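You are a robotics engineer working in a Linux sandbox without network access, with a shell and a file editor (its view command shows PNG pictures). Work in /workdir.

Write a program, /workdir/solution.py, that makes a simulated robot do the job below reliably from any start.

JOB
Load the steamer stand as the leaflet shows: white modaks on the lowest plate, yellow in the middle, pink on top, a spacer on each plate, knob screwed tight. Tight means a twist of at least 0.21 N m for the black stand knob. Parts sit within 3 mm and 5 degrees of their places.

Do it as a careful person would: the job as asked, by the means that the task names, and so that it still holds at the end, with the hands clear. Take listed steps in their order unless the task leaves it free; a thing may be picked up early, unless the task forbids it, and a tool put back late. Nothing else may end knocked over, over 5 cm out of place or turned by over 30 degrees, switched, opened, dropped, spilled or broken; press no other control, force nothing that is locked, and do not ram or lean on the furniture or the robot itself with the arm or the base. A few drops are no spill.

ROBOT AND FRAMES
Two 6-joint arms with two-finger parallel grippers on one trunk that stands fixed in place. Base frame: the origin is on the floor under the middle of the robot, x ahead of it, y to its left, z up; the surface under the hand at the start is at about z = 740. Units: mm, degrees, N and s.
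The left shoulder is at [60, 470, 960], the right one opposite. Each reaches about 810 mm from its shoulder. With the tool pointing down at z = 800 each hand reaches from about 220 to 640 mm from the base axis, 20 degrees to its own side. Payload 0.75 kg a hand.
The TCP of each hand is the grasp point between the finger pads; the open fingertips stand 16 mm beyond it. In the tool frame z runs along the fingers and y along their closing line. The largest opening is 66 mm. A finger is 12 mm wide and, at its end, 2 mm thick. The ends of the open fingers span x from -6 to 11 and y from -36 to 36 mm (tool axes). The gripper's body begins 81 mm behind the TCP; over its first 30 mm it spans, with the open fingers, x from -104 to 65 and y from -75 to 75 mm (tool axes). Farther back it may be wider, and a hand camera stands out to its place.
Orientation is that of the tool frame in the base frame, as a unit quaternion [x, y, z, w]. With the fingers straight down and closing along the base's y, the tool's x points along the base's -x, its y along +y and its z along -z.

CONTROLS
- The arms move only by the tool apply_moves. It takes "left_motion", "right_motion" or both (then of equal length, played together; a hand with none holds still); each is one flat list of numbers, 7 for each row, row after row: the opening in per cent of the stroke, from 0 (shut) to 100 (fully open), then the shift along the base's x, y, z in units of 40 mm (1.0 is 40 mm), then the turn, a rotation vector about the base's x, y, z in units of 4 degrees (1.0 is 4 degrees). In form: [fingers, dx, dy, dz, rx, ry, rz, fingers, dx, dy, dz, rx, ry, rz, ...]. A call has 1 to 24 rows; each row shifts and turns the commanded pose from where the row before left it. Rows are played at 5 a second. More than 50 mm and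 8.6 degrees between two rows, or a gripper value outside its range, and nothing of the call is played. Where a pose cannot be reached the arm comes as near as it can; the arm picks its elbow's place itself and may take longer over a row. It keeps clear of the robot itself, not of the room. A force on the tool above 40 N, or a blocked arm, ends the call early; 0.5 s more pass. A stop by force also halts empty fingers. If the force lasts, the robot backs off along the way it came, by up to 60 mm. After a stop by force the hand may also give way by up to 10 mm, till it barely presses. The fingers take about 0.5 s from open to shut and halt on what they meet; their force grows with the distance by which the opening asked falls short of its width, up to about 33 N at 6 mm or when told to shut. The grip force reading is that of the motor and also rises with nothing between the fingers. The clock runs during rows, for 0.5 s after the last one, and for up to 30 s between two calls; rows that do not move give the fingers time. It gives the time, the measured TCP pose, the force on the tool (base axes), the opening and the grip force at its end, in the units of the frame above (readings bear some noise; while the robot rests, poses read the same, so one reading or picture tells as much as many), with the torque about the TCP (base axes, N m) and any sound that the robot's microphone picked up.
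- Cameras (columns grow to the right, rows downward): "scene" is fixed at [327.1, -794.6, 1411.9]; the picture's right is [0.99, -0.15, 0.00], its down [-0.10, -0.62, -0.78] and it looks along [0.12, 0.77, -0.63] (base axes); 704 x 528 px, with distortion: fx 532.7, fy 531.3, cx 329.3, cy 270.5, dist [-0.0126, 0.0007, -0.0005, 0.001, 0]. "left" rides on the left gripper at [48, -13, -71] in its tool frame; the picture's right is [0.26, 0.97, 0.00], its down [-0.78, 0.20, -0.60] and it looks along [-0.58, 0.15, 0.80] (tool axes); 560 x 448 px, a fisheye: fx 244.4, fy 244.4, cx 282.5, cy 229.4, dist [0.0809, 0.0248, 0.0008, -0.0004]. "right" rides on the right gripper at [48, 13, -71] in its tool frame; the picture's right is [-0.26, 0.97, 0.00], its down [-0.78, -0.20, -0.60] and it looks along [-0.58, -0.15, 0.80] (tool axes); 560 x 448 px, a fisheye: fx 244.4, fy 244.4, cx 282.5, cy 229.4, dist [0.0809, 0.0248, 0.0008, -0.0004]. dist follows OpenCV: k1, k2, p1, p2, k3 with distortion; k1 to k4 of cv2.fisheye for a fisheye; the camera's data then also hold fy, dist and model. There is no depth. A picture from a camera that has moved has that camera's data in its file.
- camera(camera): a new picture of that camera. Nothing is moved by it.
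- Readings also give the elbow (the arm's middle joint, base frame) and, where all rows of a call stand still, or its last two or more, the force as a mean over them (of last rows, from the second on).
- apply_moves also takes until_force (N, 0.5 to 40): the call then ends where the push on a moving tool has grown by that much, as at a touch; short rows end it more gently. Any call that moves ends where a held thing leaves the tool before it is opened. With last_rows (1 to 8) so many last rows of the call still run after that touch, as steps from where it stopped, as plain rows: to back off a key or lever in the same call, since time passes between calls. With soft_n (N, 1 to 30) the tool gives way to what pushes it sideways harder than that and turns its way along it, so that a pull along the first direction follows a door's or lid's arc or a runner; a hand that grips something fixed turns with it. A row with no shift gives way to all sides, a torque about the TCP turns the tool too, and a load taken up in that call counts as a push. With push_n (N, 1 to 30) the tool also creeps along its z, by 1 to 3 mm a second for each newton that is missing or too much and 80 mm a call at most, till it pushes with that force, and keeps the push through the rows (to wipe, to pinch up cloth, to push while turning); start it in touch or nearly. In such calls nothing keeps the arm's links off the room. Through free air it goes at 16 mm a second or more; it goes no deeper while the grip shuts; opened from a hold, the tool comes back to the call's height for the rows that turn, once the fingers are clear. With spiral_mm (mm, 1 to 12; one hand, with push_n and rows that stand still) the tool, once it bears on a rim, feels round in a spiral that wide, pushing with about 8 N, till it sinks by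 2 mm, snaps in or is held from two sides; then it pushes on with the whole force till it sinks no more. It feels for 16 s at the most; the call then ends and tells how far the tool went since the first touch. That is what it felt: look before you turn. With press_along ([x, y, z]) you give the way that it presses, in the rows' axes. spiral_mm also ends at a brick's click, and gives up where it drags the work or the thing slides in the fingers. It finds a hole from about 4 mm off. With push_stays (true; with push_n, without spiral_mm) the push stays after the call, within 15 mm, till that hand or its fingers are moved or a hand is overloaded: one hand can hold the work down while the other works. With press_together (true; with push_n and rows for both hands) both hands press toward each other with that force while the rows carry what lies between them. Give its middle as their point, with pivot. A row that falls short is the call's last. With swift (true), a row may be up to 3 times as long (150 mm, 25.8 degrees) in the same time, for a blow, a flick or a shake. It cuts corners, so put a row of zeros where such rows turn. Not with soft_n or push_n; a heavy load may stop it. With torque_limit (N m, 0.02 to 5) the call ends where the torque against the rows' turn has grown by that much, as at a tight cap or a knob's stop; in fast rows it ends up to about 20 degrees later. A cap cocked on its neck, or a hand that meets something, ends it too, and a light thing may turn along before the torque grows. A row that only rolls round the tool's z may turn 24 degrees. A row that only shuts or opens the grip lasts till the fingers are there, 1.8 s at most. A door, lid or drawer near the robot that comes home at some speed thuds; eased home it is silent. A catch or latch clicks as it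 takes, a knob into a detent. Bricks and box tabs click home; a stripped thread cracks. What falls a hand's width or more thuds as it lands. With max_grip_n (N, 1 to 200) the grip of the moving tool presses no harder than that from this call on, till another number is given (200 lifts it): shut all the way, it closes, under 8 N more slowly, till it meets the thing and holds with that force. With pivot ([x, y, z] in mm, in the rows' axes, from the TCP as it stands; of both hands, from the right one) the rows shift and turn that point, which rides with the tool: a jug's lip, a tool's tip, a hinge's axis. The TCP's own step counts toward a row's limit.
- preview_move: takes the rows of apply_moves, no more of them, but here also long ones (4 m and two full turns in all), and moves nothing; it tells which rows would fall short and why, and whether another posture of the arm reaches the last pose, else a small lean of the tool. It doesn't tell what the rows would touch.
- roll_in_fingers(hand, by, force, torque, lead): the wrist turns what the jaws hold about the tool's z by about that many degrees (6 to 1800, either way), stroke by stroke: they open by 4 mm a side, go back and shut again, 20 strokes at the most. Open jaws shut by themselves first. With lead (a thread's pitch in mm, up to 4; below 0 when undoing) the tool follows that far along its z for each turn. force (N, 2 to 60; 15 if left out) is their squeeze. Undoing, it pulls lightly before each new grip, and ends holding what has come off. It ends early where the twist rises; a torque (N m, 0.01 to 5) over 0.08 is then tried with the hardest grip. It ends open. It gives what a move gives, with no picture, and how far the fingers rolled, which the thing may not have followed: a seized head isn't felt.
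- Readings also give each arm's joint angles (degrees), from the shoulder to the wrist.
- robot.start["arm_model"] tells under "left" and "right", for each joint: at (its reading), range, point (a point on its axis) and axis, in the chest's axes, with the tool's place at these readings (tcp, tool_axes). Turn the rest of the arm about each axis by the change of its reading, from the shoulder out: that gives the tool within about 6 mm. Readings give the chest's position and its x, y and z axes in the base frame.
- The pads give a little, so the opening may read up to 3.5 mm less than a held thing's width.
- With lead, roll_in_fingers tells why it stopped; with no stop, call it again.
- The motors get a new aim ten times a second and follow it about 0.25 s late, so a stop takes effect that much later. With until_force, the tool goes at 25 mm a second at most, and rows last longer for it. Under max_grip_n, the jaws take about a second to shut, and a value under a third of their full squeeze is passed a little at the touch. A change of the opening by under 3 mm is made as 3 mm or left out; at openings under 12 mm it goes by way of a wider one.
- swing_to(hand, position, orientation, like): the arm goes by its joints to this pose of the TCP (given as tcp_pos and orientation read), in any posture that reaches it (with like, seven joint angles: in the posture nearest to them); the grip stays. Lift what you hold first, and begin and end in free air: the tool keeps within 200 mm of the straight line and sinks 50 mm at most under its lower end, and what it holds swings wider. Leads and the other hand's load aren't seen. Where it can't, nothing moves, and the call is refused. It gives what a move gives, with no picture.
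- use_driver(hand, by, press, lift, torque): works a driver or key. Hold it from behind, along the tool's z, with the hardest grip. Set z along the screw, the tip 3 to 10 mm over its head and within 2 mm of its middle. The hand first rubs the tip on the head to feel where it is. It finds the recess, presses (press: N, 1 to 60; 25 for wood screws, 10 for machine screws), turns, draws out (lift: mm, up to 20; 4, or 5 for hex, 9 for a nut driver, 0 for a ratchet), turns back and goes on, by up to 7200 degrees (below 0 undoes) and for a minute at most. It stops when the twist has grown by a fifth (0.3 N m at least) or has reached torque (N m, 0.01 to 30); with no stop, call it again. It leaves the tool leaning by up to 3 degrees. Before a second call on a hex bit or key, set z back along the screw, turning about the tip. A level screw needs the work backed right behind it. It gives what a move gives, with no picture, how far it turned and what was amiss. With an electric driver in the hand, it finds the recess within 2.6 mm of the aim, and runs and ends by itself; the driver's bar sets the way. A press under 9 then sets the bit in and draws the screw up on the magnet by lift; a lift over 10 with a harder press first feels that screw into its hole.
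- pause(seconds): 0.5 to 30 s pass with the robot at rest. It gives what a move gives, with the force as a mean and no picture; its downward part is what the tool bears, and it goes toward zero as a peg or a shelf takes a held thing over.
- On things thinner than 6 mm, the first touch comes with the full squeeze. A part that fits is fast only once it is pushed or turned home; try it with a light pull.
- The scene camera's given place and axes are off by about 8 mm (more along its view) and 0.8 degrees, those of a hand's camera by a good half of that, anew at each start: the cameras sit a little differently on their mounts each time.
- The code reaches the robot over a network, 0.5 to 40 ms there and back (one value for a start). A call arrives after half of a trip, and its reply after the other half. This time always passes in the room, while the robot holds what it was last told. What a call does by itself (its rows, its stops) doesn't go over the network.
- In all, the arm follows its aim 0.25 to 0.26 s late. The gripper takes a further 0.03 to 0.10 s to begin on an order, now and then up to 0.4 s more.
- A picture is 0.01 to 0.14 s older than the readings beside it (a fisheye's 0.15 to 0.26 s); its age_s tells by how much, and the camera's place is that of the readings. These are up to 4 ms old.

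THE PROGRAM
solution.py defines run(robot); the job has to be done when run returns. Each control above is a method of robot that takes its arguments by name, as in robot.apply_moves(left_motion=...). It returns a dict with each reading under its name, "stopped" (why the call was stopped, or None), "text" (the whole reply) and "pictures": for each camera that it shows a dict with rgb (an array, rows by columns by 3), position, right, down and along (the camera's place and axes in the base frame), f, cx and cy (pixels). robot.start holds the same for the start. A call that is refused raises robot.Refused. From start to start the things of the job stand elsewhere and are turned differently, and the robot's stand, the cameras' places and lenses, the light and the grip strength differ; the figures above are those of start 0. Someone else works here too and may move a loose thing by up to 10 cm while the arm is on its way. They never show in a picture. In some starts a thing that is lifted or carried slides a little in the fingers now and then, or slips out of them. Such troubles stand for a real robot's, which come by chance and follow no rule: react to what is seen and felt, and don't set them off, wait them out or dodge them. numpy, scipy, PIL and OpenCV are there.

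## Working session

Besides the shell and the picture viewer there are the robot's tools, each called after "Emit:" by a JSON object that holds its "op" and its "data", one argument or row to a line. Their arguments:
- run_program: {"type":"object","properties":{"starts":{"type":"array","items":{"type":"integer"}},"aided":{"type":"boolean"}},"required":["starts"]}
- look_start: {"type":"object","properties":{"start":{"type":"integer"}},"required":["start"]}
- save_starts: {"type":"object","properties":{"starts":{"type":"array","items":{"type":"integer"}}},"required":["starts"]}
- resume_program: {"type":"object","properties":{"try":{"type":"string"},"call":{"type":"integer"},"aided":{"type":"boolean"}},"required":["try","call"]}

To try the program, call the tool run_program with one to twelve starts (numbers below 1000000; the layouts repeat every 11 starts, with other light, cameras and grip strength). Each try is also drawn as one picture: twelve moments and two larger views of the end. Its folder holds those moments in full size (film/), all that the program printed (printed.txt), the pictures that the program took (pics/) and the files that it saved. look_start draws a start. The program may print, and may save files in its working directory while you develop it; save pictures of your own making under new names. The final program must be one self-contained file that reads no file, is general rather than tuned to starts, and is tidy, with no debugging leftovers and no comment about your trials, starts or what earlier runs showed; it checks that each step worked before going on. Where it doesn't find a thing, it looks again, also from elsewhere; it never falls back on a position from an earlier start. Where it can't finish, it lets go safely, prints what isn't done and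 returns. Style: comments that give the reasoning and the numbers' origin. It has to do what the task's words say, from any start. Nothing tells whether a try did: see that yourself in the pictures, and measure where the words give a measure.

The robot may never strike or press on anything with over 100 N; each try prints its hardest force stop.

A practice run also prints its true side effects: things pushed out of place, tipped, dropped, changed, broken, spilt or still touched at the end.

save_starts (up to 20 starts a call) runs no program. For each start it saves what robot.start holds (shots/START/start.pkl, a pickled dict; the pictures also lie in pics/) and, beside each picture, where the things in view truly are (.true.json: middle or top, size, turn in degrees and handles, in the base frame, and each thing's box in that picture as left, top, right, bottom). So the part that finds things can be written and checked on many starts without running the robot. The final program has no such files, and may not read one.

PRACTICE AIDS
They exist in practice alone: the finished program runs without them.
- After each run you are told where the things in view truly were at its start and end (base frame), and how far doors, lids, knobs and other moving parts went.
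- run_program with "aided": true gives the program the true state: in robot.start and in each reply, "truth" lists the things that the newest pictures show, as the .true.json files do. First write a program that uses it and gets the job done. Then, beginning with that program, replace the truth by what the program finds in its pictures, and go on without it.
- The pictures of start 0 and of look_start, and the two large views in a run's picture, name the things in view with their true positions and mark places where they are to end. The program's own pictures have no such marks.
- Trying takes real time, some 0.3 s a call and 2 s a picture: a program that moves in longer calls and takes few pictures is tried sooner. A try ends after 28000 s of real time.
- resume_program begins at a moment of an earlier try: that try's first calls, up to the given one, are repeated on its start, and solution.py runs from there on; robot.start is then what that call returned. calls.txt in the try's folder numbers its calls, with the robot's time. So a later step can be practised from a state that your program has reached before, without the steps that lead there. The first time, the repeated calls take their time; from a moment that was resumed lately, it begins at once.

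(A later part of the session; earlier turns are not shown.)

```bash
cd /workdir; ls; wc -l src/*; cat src/g_job.py
```

```text
build.sh
dev
pics
runs
shots
solution.py
src
start0
v
  207 src/a_geom.py
  179 src/b_arm.py
  509 src/c_view.py
   94 src/d_survey.py
  120 src/e_plan.py
  166 src/f_room.py
  643 src/g_job.py
   14 src/h_run.py
 1932 total


# ------------------------------------------------------------------- the job

class Grip:
    """How a part is taken: the place on its axis at height waist comes to the point pad of the
    tool, with the jaws that far open; shut with that force, they then read about width."""

    def __init__(self, waist, pad, opening, width, weight, force=200):
        self.waist, self.pad = waist * UP, np.array(pad, float)
        self.opening, self.width, self.weight, self.force = opening, width, weight, force

    def tcp(self, p, R):
        return p + self.waist - R @ self.pad


# Hub, spacer and knob are gripped from the side, at a slant that leaves the rod free above them.
# To be turned the knob has to lie on the tool's axis. A modak dents from 7 N on; it is taken by
# its belly and in the middle of the pads, lest they squeeze it out.
SLANT = 52.
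SLANTS = SLANT, 44.   # the steeper one reaches farther, but not far down the rod
GRIPS = {PLATE: Grip(14, (5.9, 0, 7.1), 38, 21, .1), SPACER: Grip(15, (5.9, 0, 7.1), 40, 21, .06),
         KNOB: Grip(15, (5.9, 0, 7.1), 50, 32, .02),
         **{kind: Grip(14.5, (2.5, 0, 8), 54, 33, .03, 5) for kind in MODAKS}}
TURNING = Grip(11, (0, 0, 10), 44, 32, 0)
KNOB_REST = ROD_TOP - 7   # the knob drops so far on the rod before its thread begins

# Here the left arm reaches the rod and the right one all four cups, which it does best when they
# lie to both sides of its line to the rod.
WORKPLACE = np.array([315., -22., TABLE])
CUP_YAW = bearing(WORKPLACE - SHOULDER['right']) + 46
TRAY_MARGIN = 66.   # the tray's corners lie up to 60 mm beyond its modaks
ASTRAY = 10.   # mm that the stand may be off that place
REACH = 720.   # farther from the left shoulder, the arm is too stretched for a good grip on a hub
HOVER = 48.    # a carried part clears the modaks' tips
NARROW = 47.   # the jaws' opening round a modak between its neighbours on a plate


def from_segment(p, a, b):
    return norm((p - a - np.clip((p - a) @ (b - a) / max((b - a) @ (b - a), 1), 0, 1) * (b - a))[:2])


def is_tight(twists):
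    """Whether readings, less the wrist's friction, prove the 0.21 N m asked for. A single one may be
    0.1 off; a dozen in a row, as when the stand turns along, need less of a margin."""
    return any(len(twists) >= n and min(twists[-n:]) > least for n, least in ((2, .36), (12, .26)))


class Job(Room):

    def ways(self, arm, kind, p, tilts, columns, headings=range(0, 360, 10), rise=HOVER, opening=None):
        """(hardship, heading, tilt) of each workable way to hold a part at p, the easiest first.
        The camera's line of sight has to stay free like the hand itself. After a mishap a little
        chance is mixed in, so that the same way is not tried over and over."""
        grip, found = GRIPS[kind], []
        shape = hand_shape(arm.side, opening or grip.opening, np.linspace(arm.build.lens_p, grip.pad, 9)[:6])
        for heading, tilt in itertools.product(headings, tilts):
            R = pointing(heading, tilt)
            cost = hardship(arm, grip.tcp(p, R), R, rise, shape, columns)
            if cost < 1:
                aside = abs(wrap(heading - bearing(p - SHOULDER[arm.side])))
                found.append((cost + .02 * aside / 90 + self.whim * self.dice.random(), heading, tilt))
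        return sorted(found)

    def side_ways(self, thing):
        """The hub grips best on its flats, which lie every 30 degrees from between the cups."""
        headings = bearing(thing.R[:, 0]) + np.arange(15, 375, 30 if thing.kind is PLATE else 10)
        return self.ways(self.left, thing.kind, thing.p, SLANTS, self.columns(thing), headings)

    # ---- taking and setting down

    def sight(self, arm, thing, off):
        """Looks at a part that stands within off mm of where it is thought to be."""
        view = arm.look()
        fit = refit(view, thing.kind, thing.p, thing.R, spread(off, off, 1.5, .5, .5, 5), off + 3)
        if not fit:
            raise Trouble(f'the {thing.kind.name} is not where it was')
        thing.p, thing.R = fit.pose()
        return view

    def check_hold(self, arm):
        """Measures how the part lies in the fingers now. They flatten a modak from 37 mm on."""
        view, (p, R), kind = arm.look(), arm.pose(), arm.held.kind
        fit = refit(view, kind, p + R @ arm.hold[0], R @ arm.hold[1], spread(.8, .3, .8, 1.5, 2, 3, axes=R), 6,
                    R @ np.diag([1, min(arm.opening / 37, 1), 1]) @ R.T)
        if not fit or arm.opening < GRIPS[kind].width - 6:
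            raise Trouble(f'the {kind.name} is not in the fingers as it should be')
        arm.hold = fit.in_tool()
        return view

    def carried(self, arm):
        p, R = arm.pose()
        return p + R @ arm.hold[0]

    def holding(self, arm, p, R):
        """The tool pose near R at which the held part stands upright at p."""
        R = turn(np.cross(R @ arm.hold[1][:, 2], UP) / DEG) @ R
        return p - R @ arm.hold[0], R

    def take(self, arm, thing, R):
        grip = GRIPS[thing.kind]
        arm.fingers(grip.opening if thing in self.loose else NARROW, 3, max_grip_n=200)
        self.go(arm, grip.tcp(thing.p, R) + HOVER * UP, R)
        self.sight(arm, thing, 6)
        arm.line(grip.tcp(thing.p, R) + 5 * UP, R, 15)
        for _ in range(3):
            arm.settle(grip.tcp(thing.p, R), R, (1.2, 1.2, 1.2, 2.5), grip.pad, 4)
            self.sight(arm, thing, 1.5)
            miss = arm.miss(grip.tcp(thing.p, R), R, grip.pad)
            if norm(miss[:2]) < 2 and abs(miss[2]) < 2:
                break
        else:
            raise Trouble(f'the hand does not get to the {thing.kind.name}')
        if abs(arm.fingers(0, 7, max_grip_n=grip.force) - grip.width) > 5:
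            raise Trouble(f'the fingers did not shut on the {thing.kind.name}')
        p, R = arm.pose()
        arm.held, arm.hold, arm.payload = thing, ((thing.p - p) @ R * [1, 0, 1], R.T @ thing.R), grip.weight
        arm.origin = thing.p, R, self.loose if thing in self.loose else self.loaded
        arm.origin[2].remove(thing)
        arm.line(p + HOVER * UP, R, 15)
        self.check_hold(arm)

    def let_go(self, arm, where, opening):
        thing = arm.held
        thing.p, thing.R, thing.checked = self.carried(arm), arm.pose()[1] @ arm.hold[1], False
        where.append(thing)
        arm.held, arm.payload = None, 0.
        arm.fingers(opening, 5)
        return thing

    def free_place(self, arm, kind, near, keep_clear):
        """The bare place on the table that is nearest to near and easy to reach."""
        places = [np.array([x, y, TABLE]) for x in range(300, 760, 20) for y in range(-560, 580, 20)]
        for p in sorted(places, key=lambda p: norm(p - near)):
            if (norm((p - SHOULDER[arm.side])[:2]) < 640 and keep_clear(p, kind)
                    and all(norm((p - other.p)[:2]) > kind.radius + other.kind.radius + 14
                            for other in self.loose if other.p is not near)):
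                rim = p + ring(kind.radius + 8, 0, 24)
                bare = sample(self.bare, (rim[:, :2] - [axis[0] for axis in self.GRID]) / 5) > .5
                if np.all(bare | (norm((rim - near)[:, :2]) < kind.radius + 15)):
                    yield p

    def set_aside(self, thing, keep_clear):
        arm, kind, ups = self.left, thing.kind, self.side_ways(thing)
        if not ups:
            raise Trouble(f'the {kind.name} is out of reach')
        for p in self.free_place(arm, kind, thing.p, keep_clear):
            downs = self.ways(arm, kind, p, [ups[0][2]], self.columns(thing))
            if downs and downs[0][0] < .3 + self.whim:
                self.take(arm, thing, pointing(*ups[0][1:]))
                self.set_down(arm, p, pointing(*downs[0][1:]), self.loose)
                return self.park(arm)
        raise Trouble(f'there is no free place for the {kind.name}')

    def clear_way(self, keep_clear, kinds):
        for thing in [thing for thing in self.loose if thing.kind in kinds]:
            if not keep_clear(thing.p, thing.kind):
                self.set_aside(thing, keep_clear)

    def draw_in(self, plate, depth):
        """Draws a far plate within reach, with the shut fingers hooked behind its near rim. Their
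        aim lies depth mm under the plate's face, so that the soft arm presses on it."""
        arm, outward = self.left, at_height(plate.p - SHOULDER['left'], 0)
        pull, corner = unit(outward) * (REACH - 35) - outward, np.array([8.6, 0, 16])
        self.clear_way(lambda p, kind: from_segment(p, plate.p, plate.p + pull) > PLATE.radius + kind.radius + 8,
                       (SPACER, KNOB))

        def tcp(R, z):
            return plate.p + (PLATE.radius - 11) * unit(pull) + (PLATE_FACE + z) * UP - R @ corner

        shape, columns = hand_shape('left', 0), self.columns(plate)
        cost, R = min(((max(hardship(arm, tcp(R, 0) + k * pull, R, HOVER, shape, columns) for k in (0, .5, 1)), R)
                       for R in (pointing(bearing(outward) + swing, tilt)
                                 for swing in (0, -20, 20) for tilt in range(20, 50, 5))), key=lambda way: way[0])
        if cost > 1:
            raise Trouble('the plate is out of reach')
        arm.fingers(66, 3, max_grip_n=200)
        self.go(arm, tcp(R, HOVER), R)
        self.sight(arm, plate, 6)
        arm.fingers(0)
        arm.line(tcp(R, 8), R, 12)
        arm.sink(8 + depth)
        arm.line(tcp(R, -depth) + pull + 8 * unit(pull), R, 6, free=False)
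        plate.p = plate.p + pull
        arm.line(tcp(R, HOVER), R, 12, free=False)
        arm.fingers(66)
        self.search(arm)

    def fetch_plate(self):
        """Sees to it that a plate lies within reach."""
        def distance(plate):
            return norm((plate.p - SHOULDER['left'])[:2])

        for depth in 8, 11, 14:
            plate = min(self.find(self.left, PLATE), key=distance)
            if distance(plate) > REACH:
                self.draw_in(plate, depth)

    def set_down(self, arm, p, R, where):
        self.go(arm, *self.holding(arm, p + HOVER * UP, R), 15)
        arm.line(*self.holding(arm, p + 4 * UP, R), 15)
        arm.sink((arm.pose()[0] - self.holding(arm, p, R)[0])[2] + 1)
        thing = self.let_go(arm, where, GRIPS[arm.held.kind].opening)
        arm.line(arm.pose()[0] + HOVER * UP)
        self.sight(arm, thing, 3)

    def recover(self):
        """After a mishap: puts back what is still held, draws the hands clear and looks round. What
        has slipped out over its place on the stand counts as there till a look tells."""
        busy = [arm for arm in self.arms if arm.held or arm.pose()[0][2] < self.OVERVIEW_HEIGHT - 15]
        for arm in busy:
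            arm.payload *= bool(arm.held)
            rod = min((norm(((self.carried(arm) if arm.held else arm.pose()[0]) - stand.p)[:2])
                       for stand in self.all(STAND)), default=np.inf)
            if arm.held and arm.fingers(0, 3) < GRIPS[arm.held.kind].width - 6:
                self.let_go(arm, self.loaded if rod < (70 if arm.held.kind in MODAKS else 8) else [], NARROW)
            elif not arm.held:
                arm.fingers(max(arm.opening, NARROW))
            p = arm.pose()[0]
            arm.line(at_height(p, max(p[2] + 20, ROD_TOP + 50)) if rod < 25 else p + 40 * UP, speed=10, free=False)
            if arm.held:
                self.set_down(arm, *arm.origin)
            self.park(arm)
        for arm in busy or self.arms:
            self.search(arm)
            self.park(arm)

    # ---- the stand

    def beside_tray(self, p):
        """The place nearest to p, on its left, where the stand's foot is clear of the tray."""
        for shift in range(0, 300, 2):
            if all(norm((p + [0, shift, 0] - thing.p)[:2]) > STAND.radius + TRAY_MARGIN
                   for thing in self.loose if thing.kind in MODAKS and thing.p[1] < p[1] + 60):
                break
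        return p + [0, shift, 0]

    def rod_grip(self, stand, track):
        """The arm that slides the stand along the track most easily, and its pose for a place of the
        stand and a distance short of the rod. A low grip is the steadiest; a high and flat one
        reaches farther and clears the robot's base."""
        def pose(arm, rise, tilt, swing, p, back=0.):
            heading = bearing(p - SHOULDER[arm.side]) + swing
            return at_height(p, BOSS_TOP + rise) - (back + 2) * toward(heading), pointing(heading, tilt)

        columns, shapes, found = self.columns(stand), {arm: hand_shape(arm.side, 66) for arm in self.arms}, []
        for way in itertools.product(self.arms, (32, 75, 120), (44, SLANT, 60, 68), range(-60, 61, 10)):
            arm, rise, tilt, _ = way
            cost = max(hardship(arm, *pose(*way, p, back), 0, shapes[arm], columns) for p in track for back in (0, 50))
            if cost < 1:
                found.append((cost + rise / 150 + abs(tilt - SLANT) / 80 + self.whim * self.dice.random(), way))
        if not found:
            raise Trouble('the stand is out of reach')
        way = min(found, key=lambda item: item[0])[1]
        return way[0], functools.partial(pose, *way)

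    def bring_stand(self):
        """Clears its way, then slides the stand by its rod to where both arms reach it."""
        stand, goal = self.find(self.right, STAND)[0], self.beside_tray(WORKPLACE)
        if norm(stand.p - goal) < ASTRAY - 3:
            return
        track = [stand.p] + [self.beside_tray(p) for p in np.linspace(stand.p, goal, 7)[1:]]

        def keep_clear(p, kind):
            return (min(from_segment(p, a, b) for a, b in zip(track, track[1:])) > STAND.radius + kind.radius + 12
                    and norm((p - goal)[:2]) > PLATE.radius + kind.radius + 25)

        self.clear_way(keep_clear, (PLATE, SPACER, KNOB))
        arm, pose = self.rod_grip(stand, track)
        arm.fingers(66, 3, max_grip_n=200)
        vantage = next(filter(None, (self.vantage(arm, stand.p, far, 0, 25, 0) for far in (230, 290, 350))), None)
        if vantage:
            self.go(arm, *vantage)
            self.sight(arm, stand, 6)
        self.go(arm, *pose(stand.p, 50), 15)
        arm.line(*pose(stand.p), 15)
        if abs(arm.fingers(0, 6) - 2 * ROD_RADIUS) > 3:
            raise Trouble('the fingers did not shut on the rod')
        # The hand bears most of the weight, yet trails its aim under the foot's friction; what is
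        # missing is added next time.
        p, R = pose(stand.p)
        rod, lead, arm.payload = at_height(stand.p - p, 0) @ R, np.zeros(3), .5
        arm.follow(arm.paced([arm.q] + [arm.joints(*pose(p)) for p in track[1:]], 8), False)
        for tries in range(8, -1, -1):
            p, R = arm.pose()
            stand.p = at_height(p + R @ rod, TABLE)
< truncated lines 306-362 >
...m)
        for shift in -.5, -2.2, 1.3, -3.8, 3, -.5, -2.2, 1.3:
            aim = at_height(rod, ROD_TOP + 3.5) + shift * unit(at_height(R[:, 2], 0))
            arm.line(*self.holding(arm, aim + .5 * UP, R), 8)
            arm.settle(*self.holding(arm, aim, R), (.5, 1.5, .8, 3), arm.hold[0], 10)
            arm.sink(9)
            for depth, wiggle, begun in (9, .6, np.inf), (14, .6, ROD_TOP - 4), (24, 1.5, ROD_TOP - 4):
                if entered < self.carried(arm)[2] < begun:
                    arm.sink(depth, wiggle)
            if self.carried(arm)[2] < entered:
                self.check_hold(arm)
                if self.carried(arm)[2] < entered + 1 and norm((self.carried(arm) - rod)[:2]) < 7:
                    return
            arm.sink(self.carried(arm)[2] - ROD_TOP - 15)
            self.check_hold(arm)
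        raise Trouble(f'the {arm.held.kind.name} does not go on the rod')

    def put_on_rod(self, kind):
        arm, seat, options = self.left, KNOB_REST if kind is KNOB else self.seat(), []
        if kind is PLATE:
            self.fetch_plate()
        self.find(arm, kind)
        stand = self.find(arm, STAND)[0]
        columns = [[*stand.p[:2], ROD_RADIUS, ROD_TOP]] + self.columns(
            stand, *(thing for thing in self.loaded if thing.kind not in MODAKS))
        downs = self.ways(arm, kind, at_height(stand.p, seat), SLANTS, columns, range(0, 360, 5), ROD_TOP + 25 - seat)
        downs = [way for way in downs for R in [pointing(*way[1:])]
                 if all(strain(arm.build.joints(p, R)) < 1.5 for p in self.rod_views(R))]
        for thing in self.all(kind):
            for (cost, heading, tilt), (more, final, same) in itertools.product(self.side_ways(thing), downs):
                askew = wrap(bearing(thing.R[:, 0]) + final - heading - CUP_YAW, 90) if kind is PLATE else 0
                if tilt == same:
                    options.append((cost + more + (askew / 12) ** 2 + norm(thing.p - stand.p) / 1000
                                    + (SLANT - tilt) / 80, thing, pointing(heading, tilt), pointing(final, tilt)))
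        if not options:
            raise Trouble(f'no {kind.name} is within reach')
        _, thing, up, R = min(options, key=lambda option: option[0])
        rod = self.locate_rod(R)
        if not self.loaded and norm(rod - self.beside_tray(WORKPLACE)) > ASTRAY:
            raise Trouble('the stand is not in its place')
        self.take(arm, thing, up)

        def at(z):
            return self.holding(arm, at_height(rod, z), R)

        def place():
            return self.carried(arm)

        self.go(arm, *at(ROD_TOP + 25))
        self.enter(arm, rod, R)
        rod = place()
        if kind is not KNOB:
            arm.line(*at(max(ROD_TOP - 60, seat + 4)), 10, free=False)
            self.check_hold(arm)
            arm.line(*at(seat + 4), 12, free=False)
        # Friction on the rod holds the soft arm back; the last millimetres the part slides alone.
        arm.line(*at(seat - 3), 4, free=False)
        if place()[2] > seat + 4:
            arm.sink(10, 1.)
        if place()[2] > seat + 8:
            raise Trouble(f'the {kind.name} sticks on the rod')
        self.let_go(arm, self.loaded, GRIPS[kind].opening)
        arm.line(arm.pose()[0] - 50 * R[:, 2] + 20 * UP, R)
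        self.see_seated(thing)

    def see_seated(self, thing):
        p = at_height(self.all(STAND)[0].p, KNOB_REST if thing.kind is KNOB else self.seat() - thing.kind.height)
        fit = refit(self.left.look(), thing.kind, p, rz(bearing(thing.R[:, 0])), spread(3, 3, 1.5, .5, .5, 8), 8)
        if fit and abs(fit.pose()[0][2] - p[2]) < 4:
            (thing.p, thing.R), thing.checked = fit.pose(), True
        return thing.checked

    def thread(self, kind, level):
        """Sees to it that the part of this kind and level sits on the rod."""
        if not self.loaded:
            self.bring_stand()
        if self.count(kind) < level:
            self.put_on_rod(kind)
        thing = self.loaded[-1]
        for swing in 0, 25, -25:
            if not thing.checked:
                p = at_height(self.all(STAND)[0].p, self.seat() + 45)
                heading = bearing(p - SHOULDER['left']) + swing
                self.go(self.left, p - 40 * toward(heading), pointing(heading, 35), 15)
                self.see_seated(thing)
        if not thing.checked:
            self.loaded.pop()
            raise Trouble(f'the {kind.name} does not sit on the rod')
        if kind is not PLATE:
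            self.park(self.left)

    # ---- modaks

    def top_plate(self):
        return [thing for thing in self.loaded if thing.kind is PLATE][-1]

    def see_plate(self, view, off):
        """Measures the top plate anew; the stand and what lies on the plate go along."""
        plate = self.top_plate()
        fit = refit(view, PLATE, plate.p, plate.R, spread(off, off, off, .7, .7, off), off + 3)
        if not fit or fit.holes < 8:
            other = refit(view, PLATE, *seek_plate(view, plate.p, plate.R), spread(2, 2, 2, .7, .7, 2), 4)
            fit = other if other and other.holes >= 8 else fit
        if not fit:
            raise Trouble('the plate is not where it was')
        p, R = fit.pose()
        for thing in self.all(STAND) + self.loaded:
            if thing.kind not in MODAKS and thing is not plate:
                thing.p = at_height(p, thing.p[2])
            elif thing.p[2] > plate.p[2]:
                thing.p = p + R @ ((thing.p - plate.p) @ plate.R)
        plate.p, plate.R = p, R

    def cup_error(self, modak, cup):
        plate = self.top_plate()
        return norm(((modak.p - plate.p) @ plate.R - cup)[:2])

    def modak_ways(self, kind, p, without, opening):
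        """For each tilt of the hand, the easiest way to hold a modak at p."""
        plate = self.top_plate()
        below = [thing for thing in self.loaded if thing.kind is PLATE or thing.p[2] < plate.p[2]]
        return {tilt: way for tilt in (-10, 0, 10, 20, 30, 40) for way in self.ways(
            self.right, kind, p, [tilt], self.columns(*without, *below), range(0, 360, 6), HOVER, opening)[:1]}

    def modak_move(self, kind, placed, slack):
        """The next modak to carry, the hand's turn at both ends, and its cup. The hand keeps its
        tilt, so that the modak stays upright; far ones on the tray need much tilt, which the rod
        allows at two cups only. So all four are shared out at once, and one that is placed already
        may have to make way. The far cups come first."""
        plate = self.top_plate()
        wanted = len(CUPS) - len(placed)
        things = placed + (self.find(self.right, kind, wanted) if wanted else [])
        cups = sorted(CUPS, key=lambda cup: -norm(plate.p + plate.R @ cup - SHOULDER['right']))
        sitting = [[thing for thing in placed if self.cup_error(thing, cup) < 2 * kind.radius] for cup in cups]
        ups = [self.modak_ways(kind, thing.p, [thing], NARROW if thing in placed else None) for thing in things]
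        downs = [self.modak_ways(kind, plate.p + plate.R @ cup, there, NARROW) for cup, there in zip(cups, sitting)]
        costs, moves = np.full((len(cups), len(things)), 9.), {}
        for (i, cup), (k, thing) in itertools.product(enumerate(cups), enumerate(things)):
            if thing in placed and self.cup_error(thing, cup) < slack:
                costs[i, k] = -1
                continue
            for tilt in ups[k].keys() & downs[i].keys():
                cost = ups[k][tilt][0] + downs[i][tilt][0] + tilt / 400 + (thing not in sitting[i])
                if cost < costs[i, k]:
                    costs[i, k] = cost
                    if sitting[i] in ([], [thing]):
                        moves[i, k] = thing, pointing(*ups[k][tilt][1:]), pointing(*downs[i][tilt][1:]), cup
        for pair in zip(*linear_sum_assignment(costs)):
            if pair in moves:
                return moves[pair]
        raise Trouble(f'no {kind.name} is within reach')

    def see_modak(self, view, thing, off):
        """Measures a modak on the top plate, which the same view has just measured."""
        plate = self.top_plate()
        p = plate.p + plate.R @ at_height((thing.p - plate.p) @ plate.R, PLATE_FACE)
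        fit = refit(view, thing.kind, p, plate.R, spread(off, off, .2, .3, .3, 10, axes=plate.R), off + 2)
        if fit and fit.share > .35 and fit.seen > .7:
            thing.p, thing.R = fit.pose()
            thing.checked = True
        return thing.checked

    def carry_modak(self, thing, up, R, cup):
        arm, plate = self.right, self.top_plate()

        def at(rise):
            return self.holding(arm, plate.p + plate.R @ cup + rise * UP, R)

        self.take(arm, thing, up)
        self.go(arm, *at(HOVER), 15)
        self.see_plate(self.check_hold(arm), 4)
        arm.line(*at(6), 12)
        with contextlib.suppress(Trouble):   # from so near, too much may be hidden
            self.see_plate(self.check_hold(arm), 1.5)
        arm.settle(*at(2.5), (.7, 1.2, 1.5, 3), arm.hold[0], 6)
        arm.nudge(*at(0), (.7, 1.2, 1.5, 3), arm.hold[0], False)
        self.let_go(arm, self.loaded, NARROW)
        arm.line(arm.pose()[0] + HOVER * UP, R, 15)
        view = arm.look()
        self.see_plate(view, 2)
        self.see_modak(view, thing, 3)

    def check_modak(self, thing):
        """Looks for a modak on the plate from up to three sides, and forgets it if it is not there."""
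        arm = self.right
        arm.fingers(66, 3)
        for _, heading, tilt in sorted(self.modak_ways(thing.kind, thing.p, [thing], None).values())[:3]:
            R = pointing(heading, tilt)
            self.go(arm, GRIPS[thing.kind].tcp(thing.p, R) + HOVER * UP, R, 15)
            view = arm.look()
            self.see_plate(view, 4)
            if self.see_modak(view, thing, 3) or self.see_modak(view, thing, 15):
                return
        self.loaded.remove(thing)
        raise Trouble(f'a {thing.kind.name} is not in its cup')

    def fill(self, kind):
        """Fills the cups of the top plate and mends what sits askew. The slack keeps clear of the
        3 mm that are allowed by more than a measurement may be off."""
        for slack in [2.] * 8 + [2.5] * 6:
            placed = [thing for thing in self.loaded if thing.kind is kind]
            for thing in placed:
                if not thing.checked:
                    self.check_modak(thing)
            if all(any(self.cup_error(thing, cup) < slack for thing in placed) for cup in CUPS):
                return self.park(self.right)
            self.carry_modak(*self.modak_move(kind, placed, slack))
        raise Trouble(f'a {kind.name} does not stay in its place')

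    # ---- the knob

    def over_rod(self):
        """The right hand's turn for work on the knob: upright, with its last joint in mid range."""
        return pointing(bearing(self.top_plate().p - SHOULDER['right']), 0)

    def knob_height(self):
        """How far the knob is above the top spacer, seen from above it."""
        arm, plate, R = self.right, self.top_plate(), self.over_rod()
        self.go(arm, at_height(plate.p, ROD_TOP + 45), R, 12)
        view, seat = arm.look(), PLATE.height + SPACER.height
        self.see_plate(view, 5)
        fit = refit(view, KNOB, plate.p + plate.R @ [0, 0, seat + 4], plate.R, spread(.2, .2, 6, .3, .3, .3), 8)
        if not fit:
            self.loaded.pop()
            raise Trouble('the knob is not on the rod')
        return ((fit.pose()[0] - plate.p) @ plate.R)[2] - seat

    def stroke(self, friction):
        """Grips the knob and turns it by 300 degrees, or till it is tight; tells which. On the spacer
        its twist grows by about .01 N m a degree, so a long step from a loose reading cannot overdo
        it. The shoulder presses a little, which keeps the stand from turning along."""
        arm, twists = self.right, []
        if abs(arm.fingers(0, 5) - TURNING.width) > 4:
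            raise Trouble('the fingers did not shut on the knob')
        stance = arm.q - arm.sag(arm.q)
        while arm.q[5] < 145 and not is_tight(twists):
            step = 25 if twists and twists[-1] < .12 else 5
            twists.append(arm.roll(min(arm.q[5] + step, 150), 8, stance + [0, .7, 0, 0, 0, 0]) - friction)
            if arm.opening < TURNING.width - 5:
                raise Trouble('the knob has left the fingers')
        arm.roll(arm.q[5], 8, stance)
        arm.fingers(TURNING.opening, 3)
        return is_tight(twists)

    def tighten(self):
        """The last joint turns the knob while the others hold their place: roll_in_fingers lets the
        soft arm sink with each stroke. The grip is low enough for the knob's whole way down. Rolling
        back with open fingers tells how much of a twist reading is the wrist's own friction."""
        arm, R, frictions = self.right, self.over_rod(), []
        arm.fingers(TURNING.opening, 3, max_grip_n=200)
        self.knob_height()
        p = TURNING.tcp(at_height(self.top_plate().p, self.seat() - KNOB.height + 2), R)
        arm.line(p + 5 * UP, R, 12)
        for _ in range(12):
            frictions.append(-arm.roll(-150, 20, arm.q - arm.sag(arm.q)))
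            if not any(arm.settle(p, rz(-arm.miss(p, R)[5]) @ R, tolerance, TURNING.pad, 4)
                       for tolerance in ((1, 2, 1, 20), (2.5, 3, 2, 20))):
                raise Trouble('the hand does not get to the knob')
            if self.stroke(np.median(frictions)):
                break
        else:
            raise Trouble('the knob does not get tight')
        arm.line(arm.pose()[0] + 35 * UP, speed=12, free=False)
        if self.knob_height() > 3.5:
            raise Trouble('the knob is stuck above the spacer')
        self.park(arm)

    def screw_knob(self):
        self.thread(KNOB, 1)
        self.tighten()

    # ---- the whole job

    def attempt(self, step, *arguments):
        """Each step goes by what is known to be done, so it can be taken up again after a mishap."""
        for tries in range(10):
            self.whim = .1 * max(tries - 1, 0)
            try:
                if tries:
                    self.recover()
                return step(*arguments)
            except Trouble as trouble:
                last = trouble
        raise last

    def give_up(self):
        """Leaves the hands empty and clear, as far as that can be done without dropping anything."""
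        for _ in range(3):
            try:
                return self.recover()
            except Trouble as trouble:
                print(f'While letting go: {trouble}.')

    def steps(self):
        """What is to do, in the leaflet's order."""
        yield 'looking round', self.survey
        for level, kind in enumerate(MODAKS, 1):
            yield f'plate {level}', self.thread, PLATE, level
            yield f'spacer {level}', self.thread, SPACER, level
            yield f'the {kind.name}s', self.fill, kind
        yield 'the knob', self.screw_knob
```

```bash
cd /workdir; sed -n 300,366p src/g_job.py; cat src/h_run.py; cat dev/z_dev.py; cat dev/e9.py
```

```text
    def seat(self):
        """The height at which the next part comes to rest on the rod."""
        return BOSS_TOP + sum(thing.kind.height for thing in self.loaded if thing.kind not in MODAKS)

    def sight_rod(self, view):
        """A point in line with the rod, or None. Above the last spacer too little of the rod shows to
        pick it out of the background, so that spacer leads the way."""
        p, seat = self.all(STAND)[0].p, self.seat()
        if seat < ROD_TOP - 20:
            return sight_post(view, p, ROD_RADIUS, max(seat + 4, ROD_TOP - 80), ROD_TOP - 1.5)
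        p = sight_post(view, p, SPACER.radius, seat - 30, seat - 2)
        return p if p is None else sight_post(view, p, ROD_RADIUS, seat + 6, ROD_TOP, 1.2)

    def rod_views(self, R):
        """Places to both sides of the rod for the left hand, turned as for threading."""
        ahead, top = unit(at_height(R[:, 2], 0)), at_height(self.all(STAND)[0].p, ROD_TOP + 35)
        return [top + side * np.cross(UP, ahead) - back * ahead
                for side, back in ((35, 10), (0, 10), (-35, 10), (-20, 30), (20, 30))]

    def locate_rod(self, R):
        """Where the rod stands. Three lines of sight that fan out have to meet; after further views
        they may miss each other by a little more."""
        arm, stand, lines = self.left, self.all(STAND)[0], []
        for place, allowed in zip(self.rod_views(R), (0, 0, .6, .6, .9)):
            self.go(arm, place, R, 15)
            view = arm.look()
            p = self.sight_rod(view)
            if p is not None:
                normal = np.cross(UP, unit(at_height(p - view.p, 0)))
                lines.append([*normal[:2], normal @ p])
            for n in range(len(lines), 2, -1):
                for some in map(np.array, itertools.combinations(lines, n)):
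                    crossing, _, _, fan = np.linalg.lstsq(some[:, :2], some[:, 2], rcond=None)
                    if fan[1] > .25 and np.abs(some @ [*crossing, -1]).max() < allowed:
                        stand.p = at_height(crossing, TABLE)
                        return stand.p
        raise Trouble('the rod is not where it was')

    def enter(self, arm, rod, R):
        """Sets the held part on the rod's tip. Pictures tell distances worst along the line of sight,
        so further tries shift along it. Only what has begun to sink is pushed hard: on the tip's
        flat a part skids off, or tips over in the fingers and so merely seems to sink."""
        entered = KNOB_REST + 3.5 if arm.held.kind is KNOB else ROD_TOP - 14
        self.check_hold(arm)
        for shift in -.5, -2.2, 1.3, -3.8, 3, -.5, -2.2, 1.3:
            aim = at_height(rod, ROD_TOP + 3.5) + shift * unit(at_height(R[:, 2], 0))
            arm.line(*self.holding(arm, aim + .5 * UP, R), 8)
            arm.settle(*self.holding(arm, aim, R), (.5, 1.5, .8, 3), arm.hold[0], 10)
            arm.sink(9)
            for depth, wiggle, begun in (9, .6, np.inf), (14, .6, ROD_TOP - 4), (24, 1.5, ROD_TOP - 4):
                if entered < self.carried(arm)[2] < begun:
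                    arm.sink(depth, wiggle)
            if self.carried(arm)[2] < entered:
                self.check_hold(arm)
                if self.carried(arm)[2] < entered + 1 and norm((self.carried(arm) - rod)[:2]) < 7:
                    return
            arm.sink(self.carried(arm)[2] - ROD_TOP - 15)
            self.check_hold(arm)
        raise Trouble(f'the {arm.held.kind.name} does not go on the rod')

    def put_on_rod(self, kind):
        arm, seat, options = self.left, KNOB_REST if kind is KNOB else self.seat(), []
        if kind is PLATE:
            self.fetch_plate()
        self.find(arm, kind)
        stand = self.find(arm, STAND)[0]
        columns = [[*stand.p[:2], ROD_RADIUS, ROD_TOP]] + self.columns(


def run(robot):
    job = Job(robot)
    steps = list(job.steps())
    for done, (name, step, *arguments) in enumerate(steps):
        try:
            job.attempt(step, *arguments)
        except Trouble as trouble:
            job.give_up()
            print(f'Stopped at {name}: {trouble}.')
            print('Not done:', ', '.join(left[0] for left in steps[done:]))
            return
    print('The stand is loaded and its knob is tight.')


# ================================================================= development only
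import resource, pickle, base64, sys, time, traceback, zlib
np.set_printoptions(precision=1, suppress=True, linewidth=220)
class Dev:
    moves = []
    log, calls, clock, truth, gauge, job, fits = [], 0, 0, [], None, None, []
class Proxy:
    def __init__(s, r): s.r, s.start, s.Refused = r, r.start, r.Refused
    def __getattr__(s, name):
        def call(**k):
            Dev.calls += 1
            rep = getattr(s.r, name)(**k); Dev.clock = rep.get('clock', Dev.clock); Dev.last = rep
            if 'truth' in rep: t = rep['truth']; Dev.truth = t if isinstance(t, list) else sum(t.values(), [])
            extra = [l for l in rep['text'].split('\n') if l.strip() and not l.startswith(('left', 'right', 'chest', 'clock', 'truth'))]
            if name != 'camera' and extra: say('  !!', name, [l[:200] for l in extra[:6]])
            return rep
        return call
TRACE = open('trace.txt', 'w')
def say(*a): print(f'[{Dev.calls} {Dev.clock:.0f}s]', *a, file=TRACE, flush=True)
def caller(n=2):
    f = sys._getframe(n); out = []
    while f and len(out) < 2:
        if f.f_code.co_name not in ('wrapped', '<listcomp>', 'refit_'): out.append(f.f_code.co_name)
        f = f.f_back
    return '<'.join(out)
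def true_near(kind, p):
    if Dev.gauge is None or not Dev.truth: return ''
    w = 'foot' if kind is STAND else kind.name
    T = [(rz(Dev.gauge[0]) @ np.array(t['centre'], float) + Dev.gauge[1] - UP * t['size'][2] / 2, t) for t in Dev.truth if w in t['name']]
    if not T: return ''
    c, t = min(T, key=lambda ct: norm(ct[0] - p)); return f'| est-true {p - c} tilt {t.get("tilt")}'
_look = Arm.look
def look(s):
    v = _look(s); v.n = Dev.calls; pic = dict(Dev.last['pictures'][s.side]); pic['rgb'] = None
    Dev.log.append(dict(n=v.n, tag=caller(), side=s.side, pic=pic, q=s.q.copy(), opening=s.opening, build=dict(s.build.__dict__, x=s.build.x.copy()), truth=Dev.truth)); return v
Arm.look = look
_refit = refit
def refit_(view, kind, p, R, prior, reach, *a):
    f = _refit(view, kind, p, R, prior, reach, *a); Dev.fits.append((view.n, kind.name, p, R, prior, reach, caller()))
    if not f: say('  ', caller(), kind.name, 'NO FIT', p, true_near(kind, p)); return f
    q, Q = f.pose(); d = np.r_[q - p, rotvec(Q @ R.T)]
    say('  ', caller(), kind.name, q, 'lean %.1f' % lean(Q), 'd', d, f'holes {f.holes}' if kind is PLATE else f'seen {f.seen:.2f} share {f.share:.2f} fill {f.fill:.2f}', *(['hold', f.in_tool()[0]] if 'hold' in caller() else []), true_near(kind, q)); return f
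refit = refit_
_settle = Arm.settle
def settle(s, p, R, tolerance=(.7, 1.5, 1., 2.), point=np.zeros(3), tries=8):
    n = Dev.calls; ok = _settle(s, p, R, tolerance, point, tries); say('   settle', ok, Dev.calls - n, s.miss(p, R, point)); return ok
Arm.settle = settle
_sink = Arm.sink
def sink(s, d, *a):
    z = s.pose()[0]; _sink(s, d, *a); say('   sink %.1f' % d, *a, s.pose()[0] - z, 'F', s.reply[s.side + '_contact_force'])
Arm.sink = sink
_roll = Arm.roll
def roll(s, to, pace, *a, **k):
    r = _roll(s, to, pace, *a, **k); say('   roll %.0f' % to, '%.1f' % s.q[5], s.pose()[0], 'M', s.reply[s.side + '_moment'][2], s.opening); return r
Arm.roll = roll
_follow = Arm.follow
def follow(s, path, free=True, **k):
    q0, bias = s.q.copy(), s.bias.copy(); _follow(s, path, free, **k); Dev.moves.append((Dev.calls, s.side, caller(), free, q0, np.array(path[-2:]), len(path), s.q.copy(), bias, s.payload))
Arm.follow = follow
_fingers = Arm.fingers
def fingers(s, width, *a, **k):
    w = _fingers(s, width, *a, **k)
    if width < 34: say('   shut', w, s.reply[s.side + '_gripper_force'], 'q', s.q.round())
    return w
Arm.fingers = fingers
_sight_rod = Job.sight_rod
def sight_rod(s, view):
    p = s.all(STAND)[0].p; r = _sight_rod(s, view); ac = np.cross(UP, unit(at_height(p - view.p, 0))); say('   rod', None if r is None else '%.2f at %.0f' % ((r - p) @ ac, bearing(ac))); return r
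Job.sight_rod = sight_rod
def true_cup(thing):
    try:
        W = lambda t: rz(Dev.gauge[0]) @ np.array(t['centre'], float) + Dev.gauge[1]
        m = min((t for t in Dev.truth if 'modak' in t['name']), key=lambda t: norm(W(t) - thing.p - 20 * UP)); P = min((t for t in Dev.truth if 'plate' in t['name']), key=lambda t: norm(W(t) - thing.p))
        d = (np.array(m['centre'], float) - P['centre']) @ rz(bearing(Dev.job.top_plate().R[:, 0]) + wrap(P['yaw'] + 45 - bearing(Dev.job.top_plate().R[:, 0]), 90)); d = d - [0, 0, 10]
        return f"TRUE {min(d - CUPS, key=norm)} tilt {m['tilt']}"
    except Exception as e: return ''
def traced(name):
    f = getattr(Job, name)
    def wrapped(s, *a, **k):
        say(name, *[getattr(x, 'name', None) or getattr(x, 'side', None) or (f'{x.kind.name} {x.p}' if isinstance(x, Thing) else ('h%.0f t%.0f' % (bearing(np.cross(x[:, 1], UP)), 180 - lean(x)) if np.shape(x) == (3, 3) else '')) for x in a])
        r = f(s, *a, **k)
        if isinstance(r, (np.ndarray, float)): say(' ->', name, r)
        if name in ('carry_modak', 'check_modak'): P = s.top_plate(); say(' -> placed', min((a[0].p - P.p) @ P.R - CUPS, key=norm), a[0].checked, true_cup(a[0]))
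        return r
    setattr(Job, name, wrapped)
for name in 'draw_in enter bring_stand thread fill carry_modak take set_aside locate_rod search set_knob tighten knob_height recover check_modak'.split():
    if hasattr(Job, name): traced(name)
def show_map(job):
    for kind in KINDS: say('map', kind.name, len(job.all(kind)), *[t.p[:2].round() for t in job.all(kind)])
def set_gauge(job, truth):
    M = np.array([t.p[:2] for t in job.all(PLATE)]); P = [t['centre'] for t in truth if 'plate' in t['name']]
    if len(M) < 2 or not P: return
    T = np.array([min(P, key=lambda c: norm(m - c[:2]))[:2] for m in M], float); a, b = T - T.mean(0), M - M.mean(0)
    ang = np.degrees(np.arctan2((a[:, 0] * b[:, 1] - a[:, 1] * b[:, 0]).sum(), (a * b).sum())); Dev.gauge = (ang, np.r_[M.mean(0), 0] - rz(ang) @ np.r_[T.mean(0), 0]); say('gauge %.2f' % ang, Dev.gauge[1])
def checkpoint(job, step):
    pack = lambda t: t and (t.kind.name, t.p, t.R)
    st = dict(bare=job.bare > .5, step=step, calls=Dev.calls, gauge=Dev.gauge, loose=[pack(t) for t in job.loose], loaded=[pack(t) for t in job.loaded],
              arms=[dict({k: v for k, v in a.__dict__.items() if k not in ('robot', 'reply', 'build', 'held', 'origin')}, build=a.build.__dict__, held=pack(a.held)) for a in job.arms])
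    open(f'state_{step}.py', 'w').write('STATE = %r\n' % base64.b64encode(pickle.dumps(st))); say('CHECKPOINT', step, 'MB', resource.getrusage(0).ru_maxrss // 1024, 'cpu %.0f' % time.process_time()); dev_save()
def restore(robot, text):
    st = pickle.loads(base64.b64decode(text)); K = {k.name: k for k in KINDS}; un = lambda t: t and Thing(K[t[0]], t[1], t[2])
    job = Job.__new__(Job); job.robot = robot; job.whim, job.dice = 0., np.random.default_rng(0); job.loose, job.loaded, job.bare, job.arms = [un(t) for t in st['loose']], [un(t) for t in st['loaded']], st['bare'].astype(np.float32), []
    Dev.calls, Dev.gauge = st['calls'], st['gauge']; rep = robot.start if 'left_opening' in robot.start and 'left_joint angles' in robot.start else robot.pause(seconds=.5)
    for d in st['arms']:
        a = Arm.__new__(Arm); a.__dict__.update(d); a.robot = robot; a.build = Build.__new__(Build); a.build.__dict__.update(d['build']); a.held = un(d['held']); a.adrift = d.get('adrift', False); a.note(rep); job.arms.append(a)
    job.left, job.right = job.arms; return job, st['step']
def dev_save(): pickle.dump(dict(log=Dev.log, fits=Dev.fits, moves=Dev.moves), open('log.pkl', 'wb'))
def run(robot):
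    robot = Proxy(robot); job, first = restore(robot, STATE) if robot.start['clock'] > 1 else (Job(robot), 0); Dev.job = job
    def logged(step):
        def f(*a):
            try: return step(*a)
            except Trouble as e: say('TROUBLE', e); print(Dev.calls, str(e)[:70]); robot.camera(camera='scene'); dev_save(); raise
        return f
    job.recover = logged(job.recover)
    try:
        for k, (name, step, *a) in list(enumerate(job.steps()))[first:LAST]:
            S = job.attempt(logged(step), *a)
            if k == 0:
                show_map(job); set_gauge(job, sum((e['truth'] for e in Dev.log), []))
                say('chi', np.percentile([f.chi for L in S.views.values() for m, f in L], [50, 75, 90, 100]), len(S.marks), [a.build in S.fingers for a in job.arms]); del S
            checkpoint(job, k + 1)
    except Exception: traceback.print_exc(file=TRACE); print('FAILED', traceback.format_exc().split('\n')[-2]); robot.camera(camera='scene')
    finally: dev_save(); TRACE.flush()
LAST = 99
```

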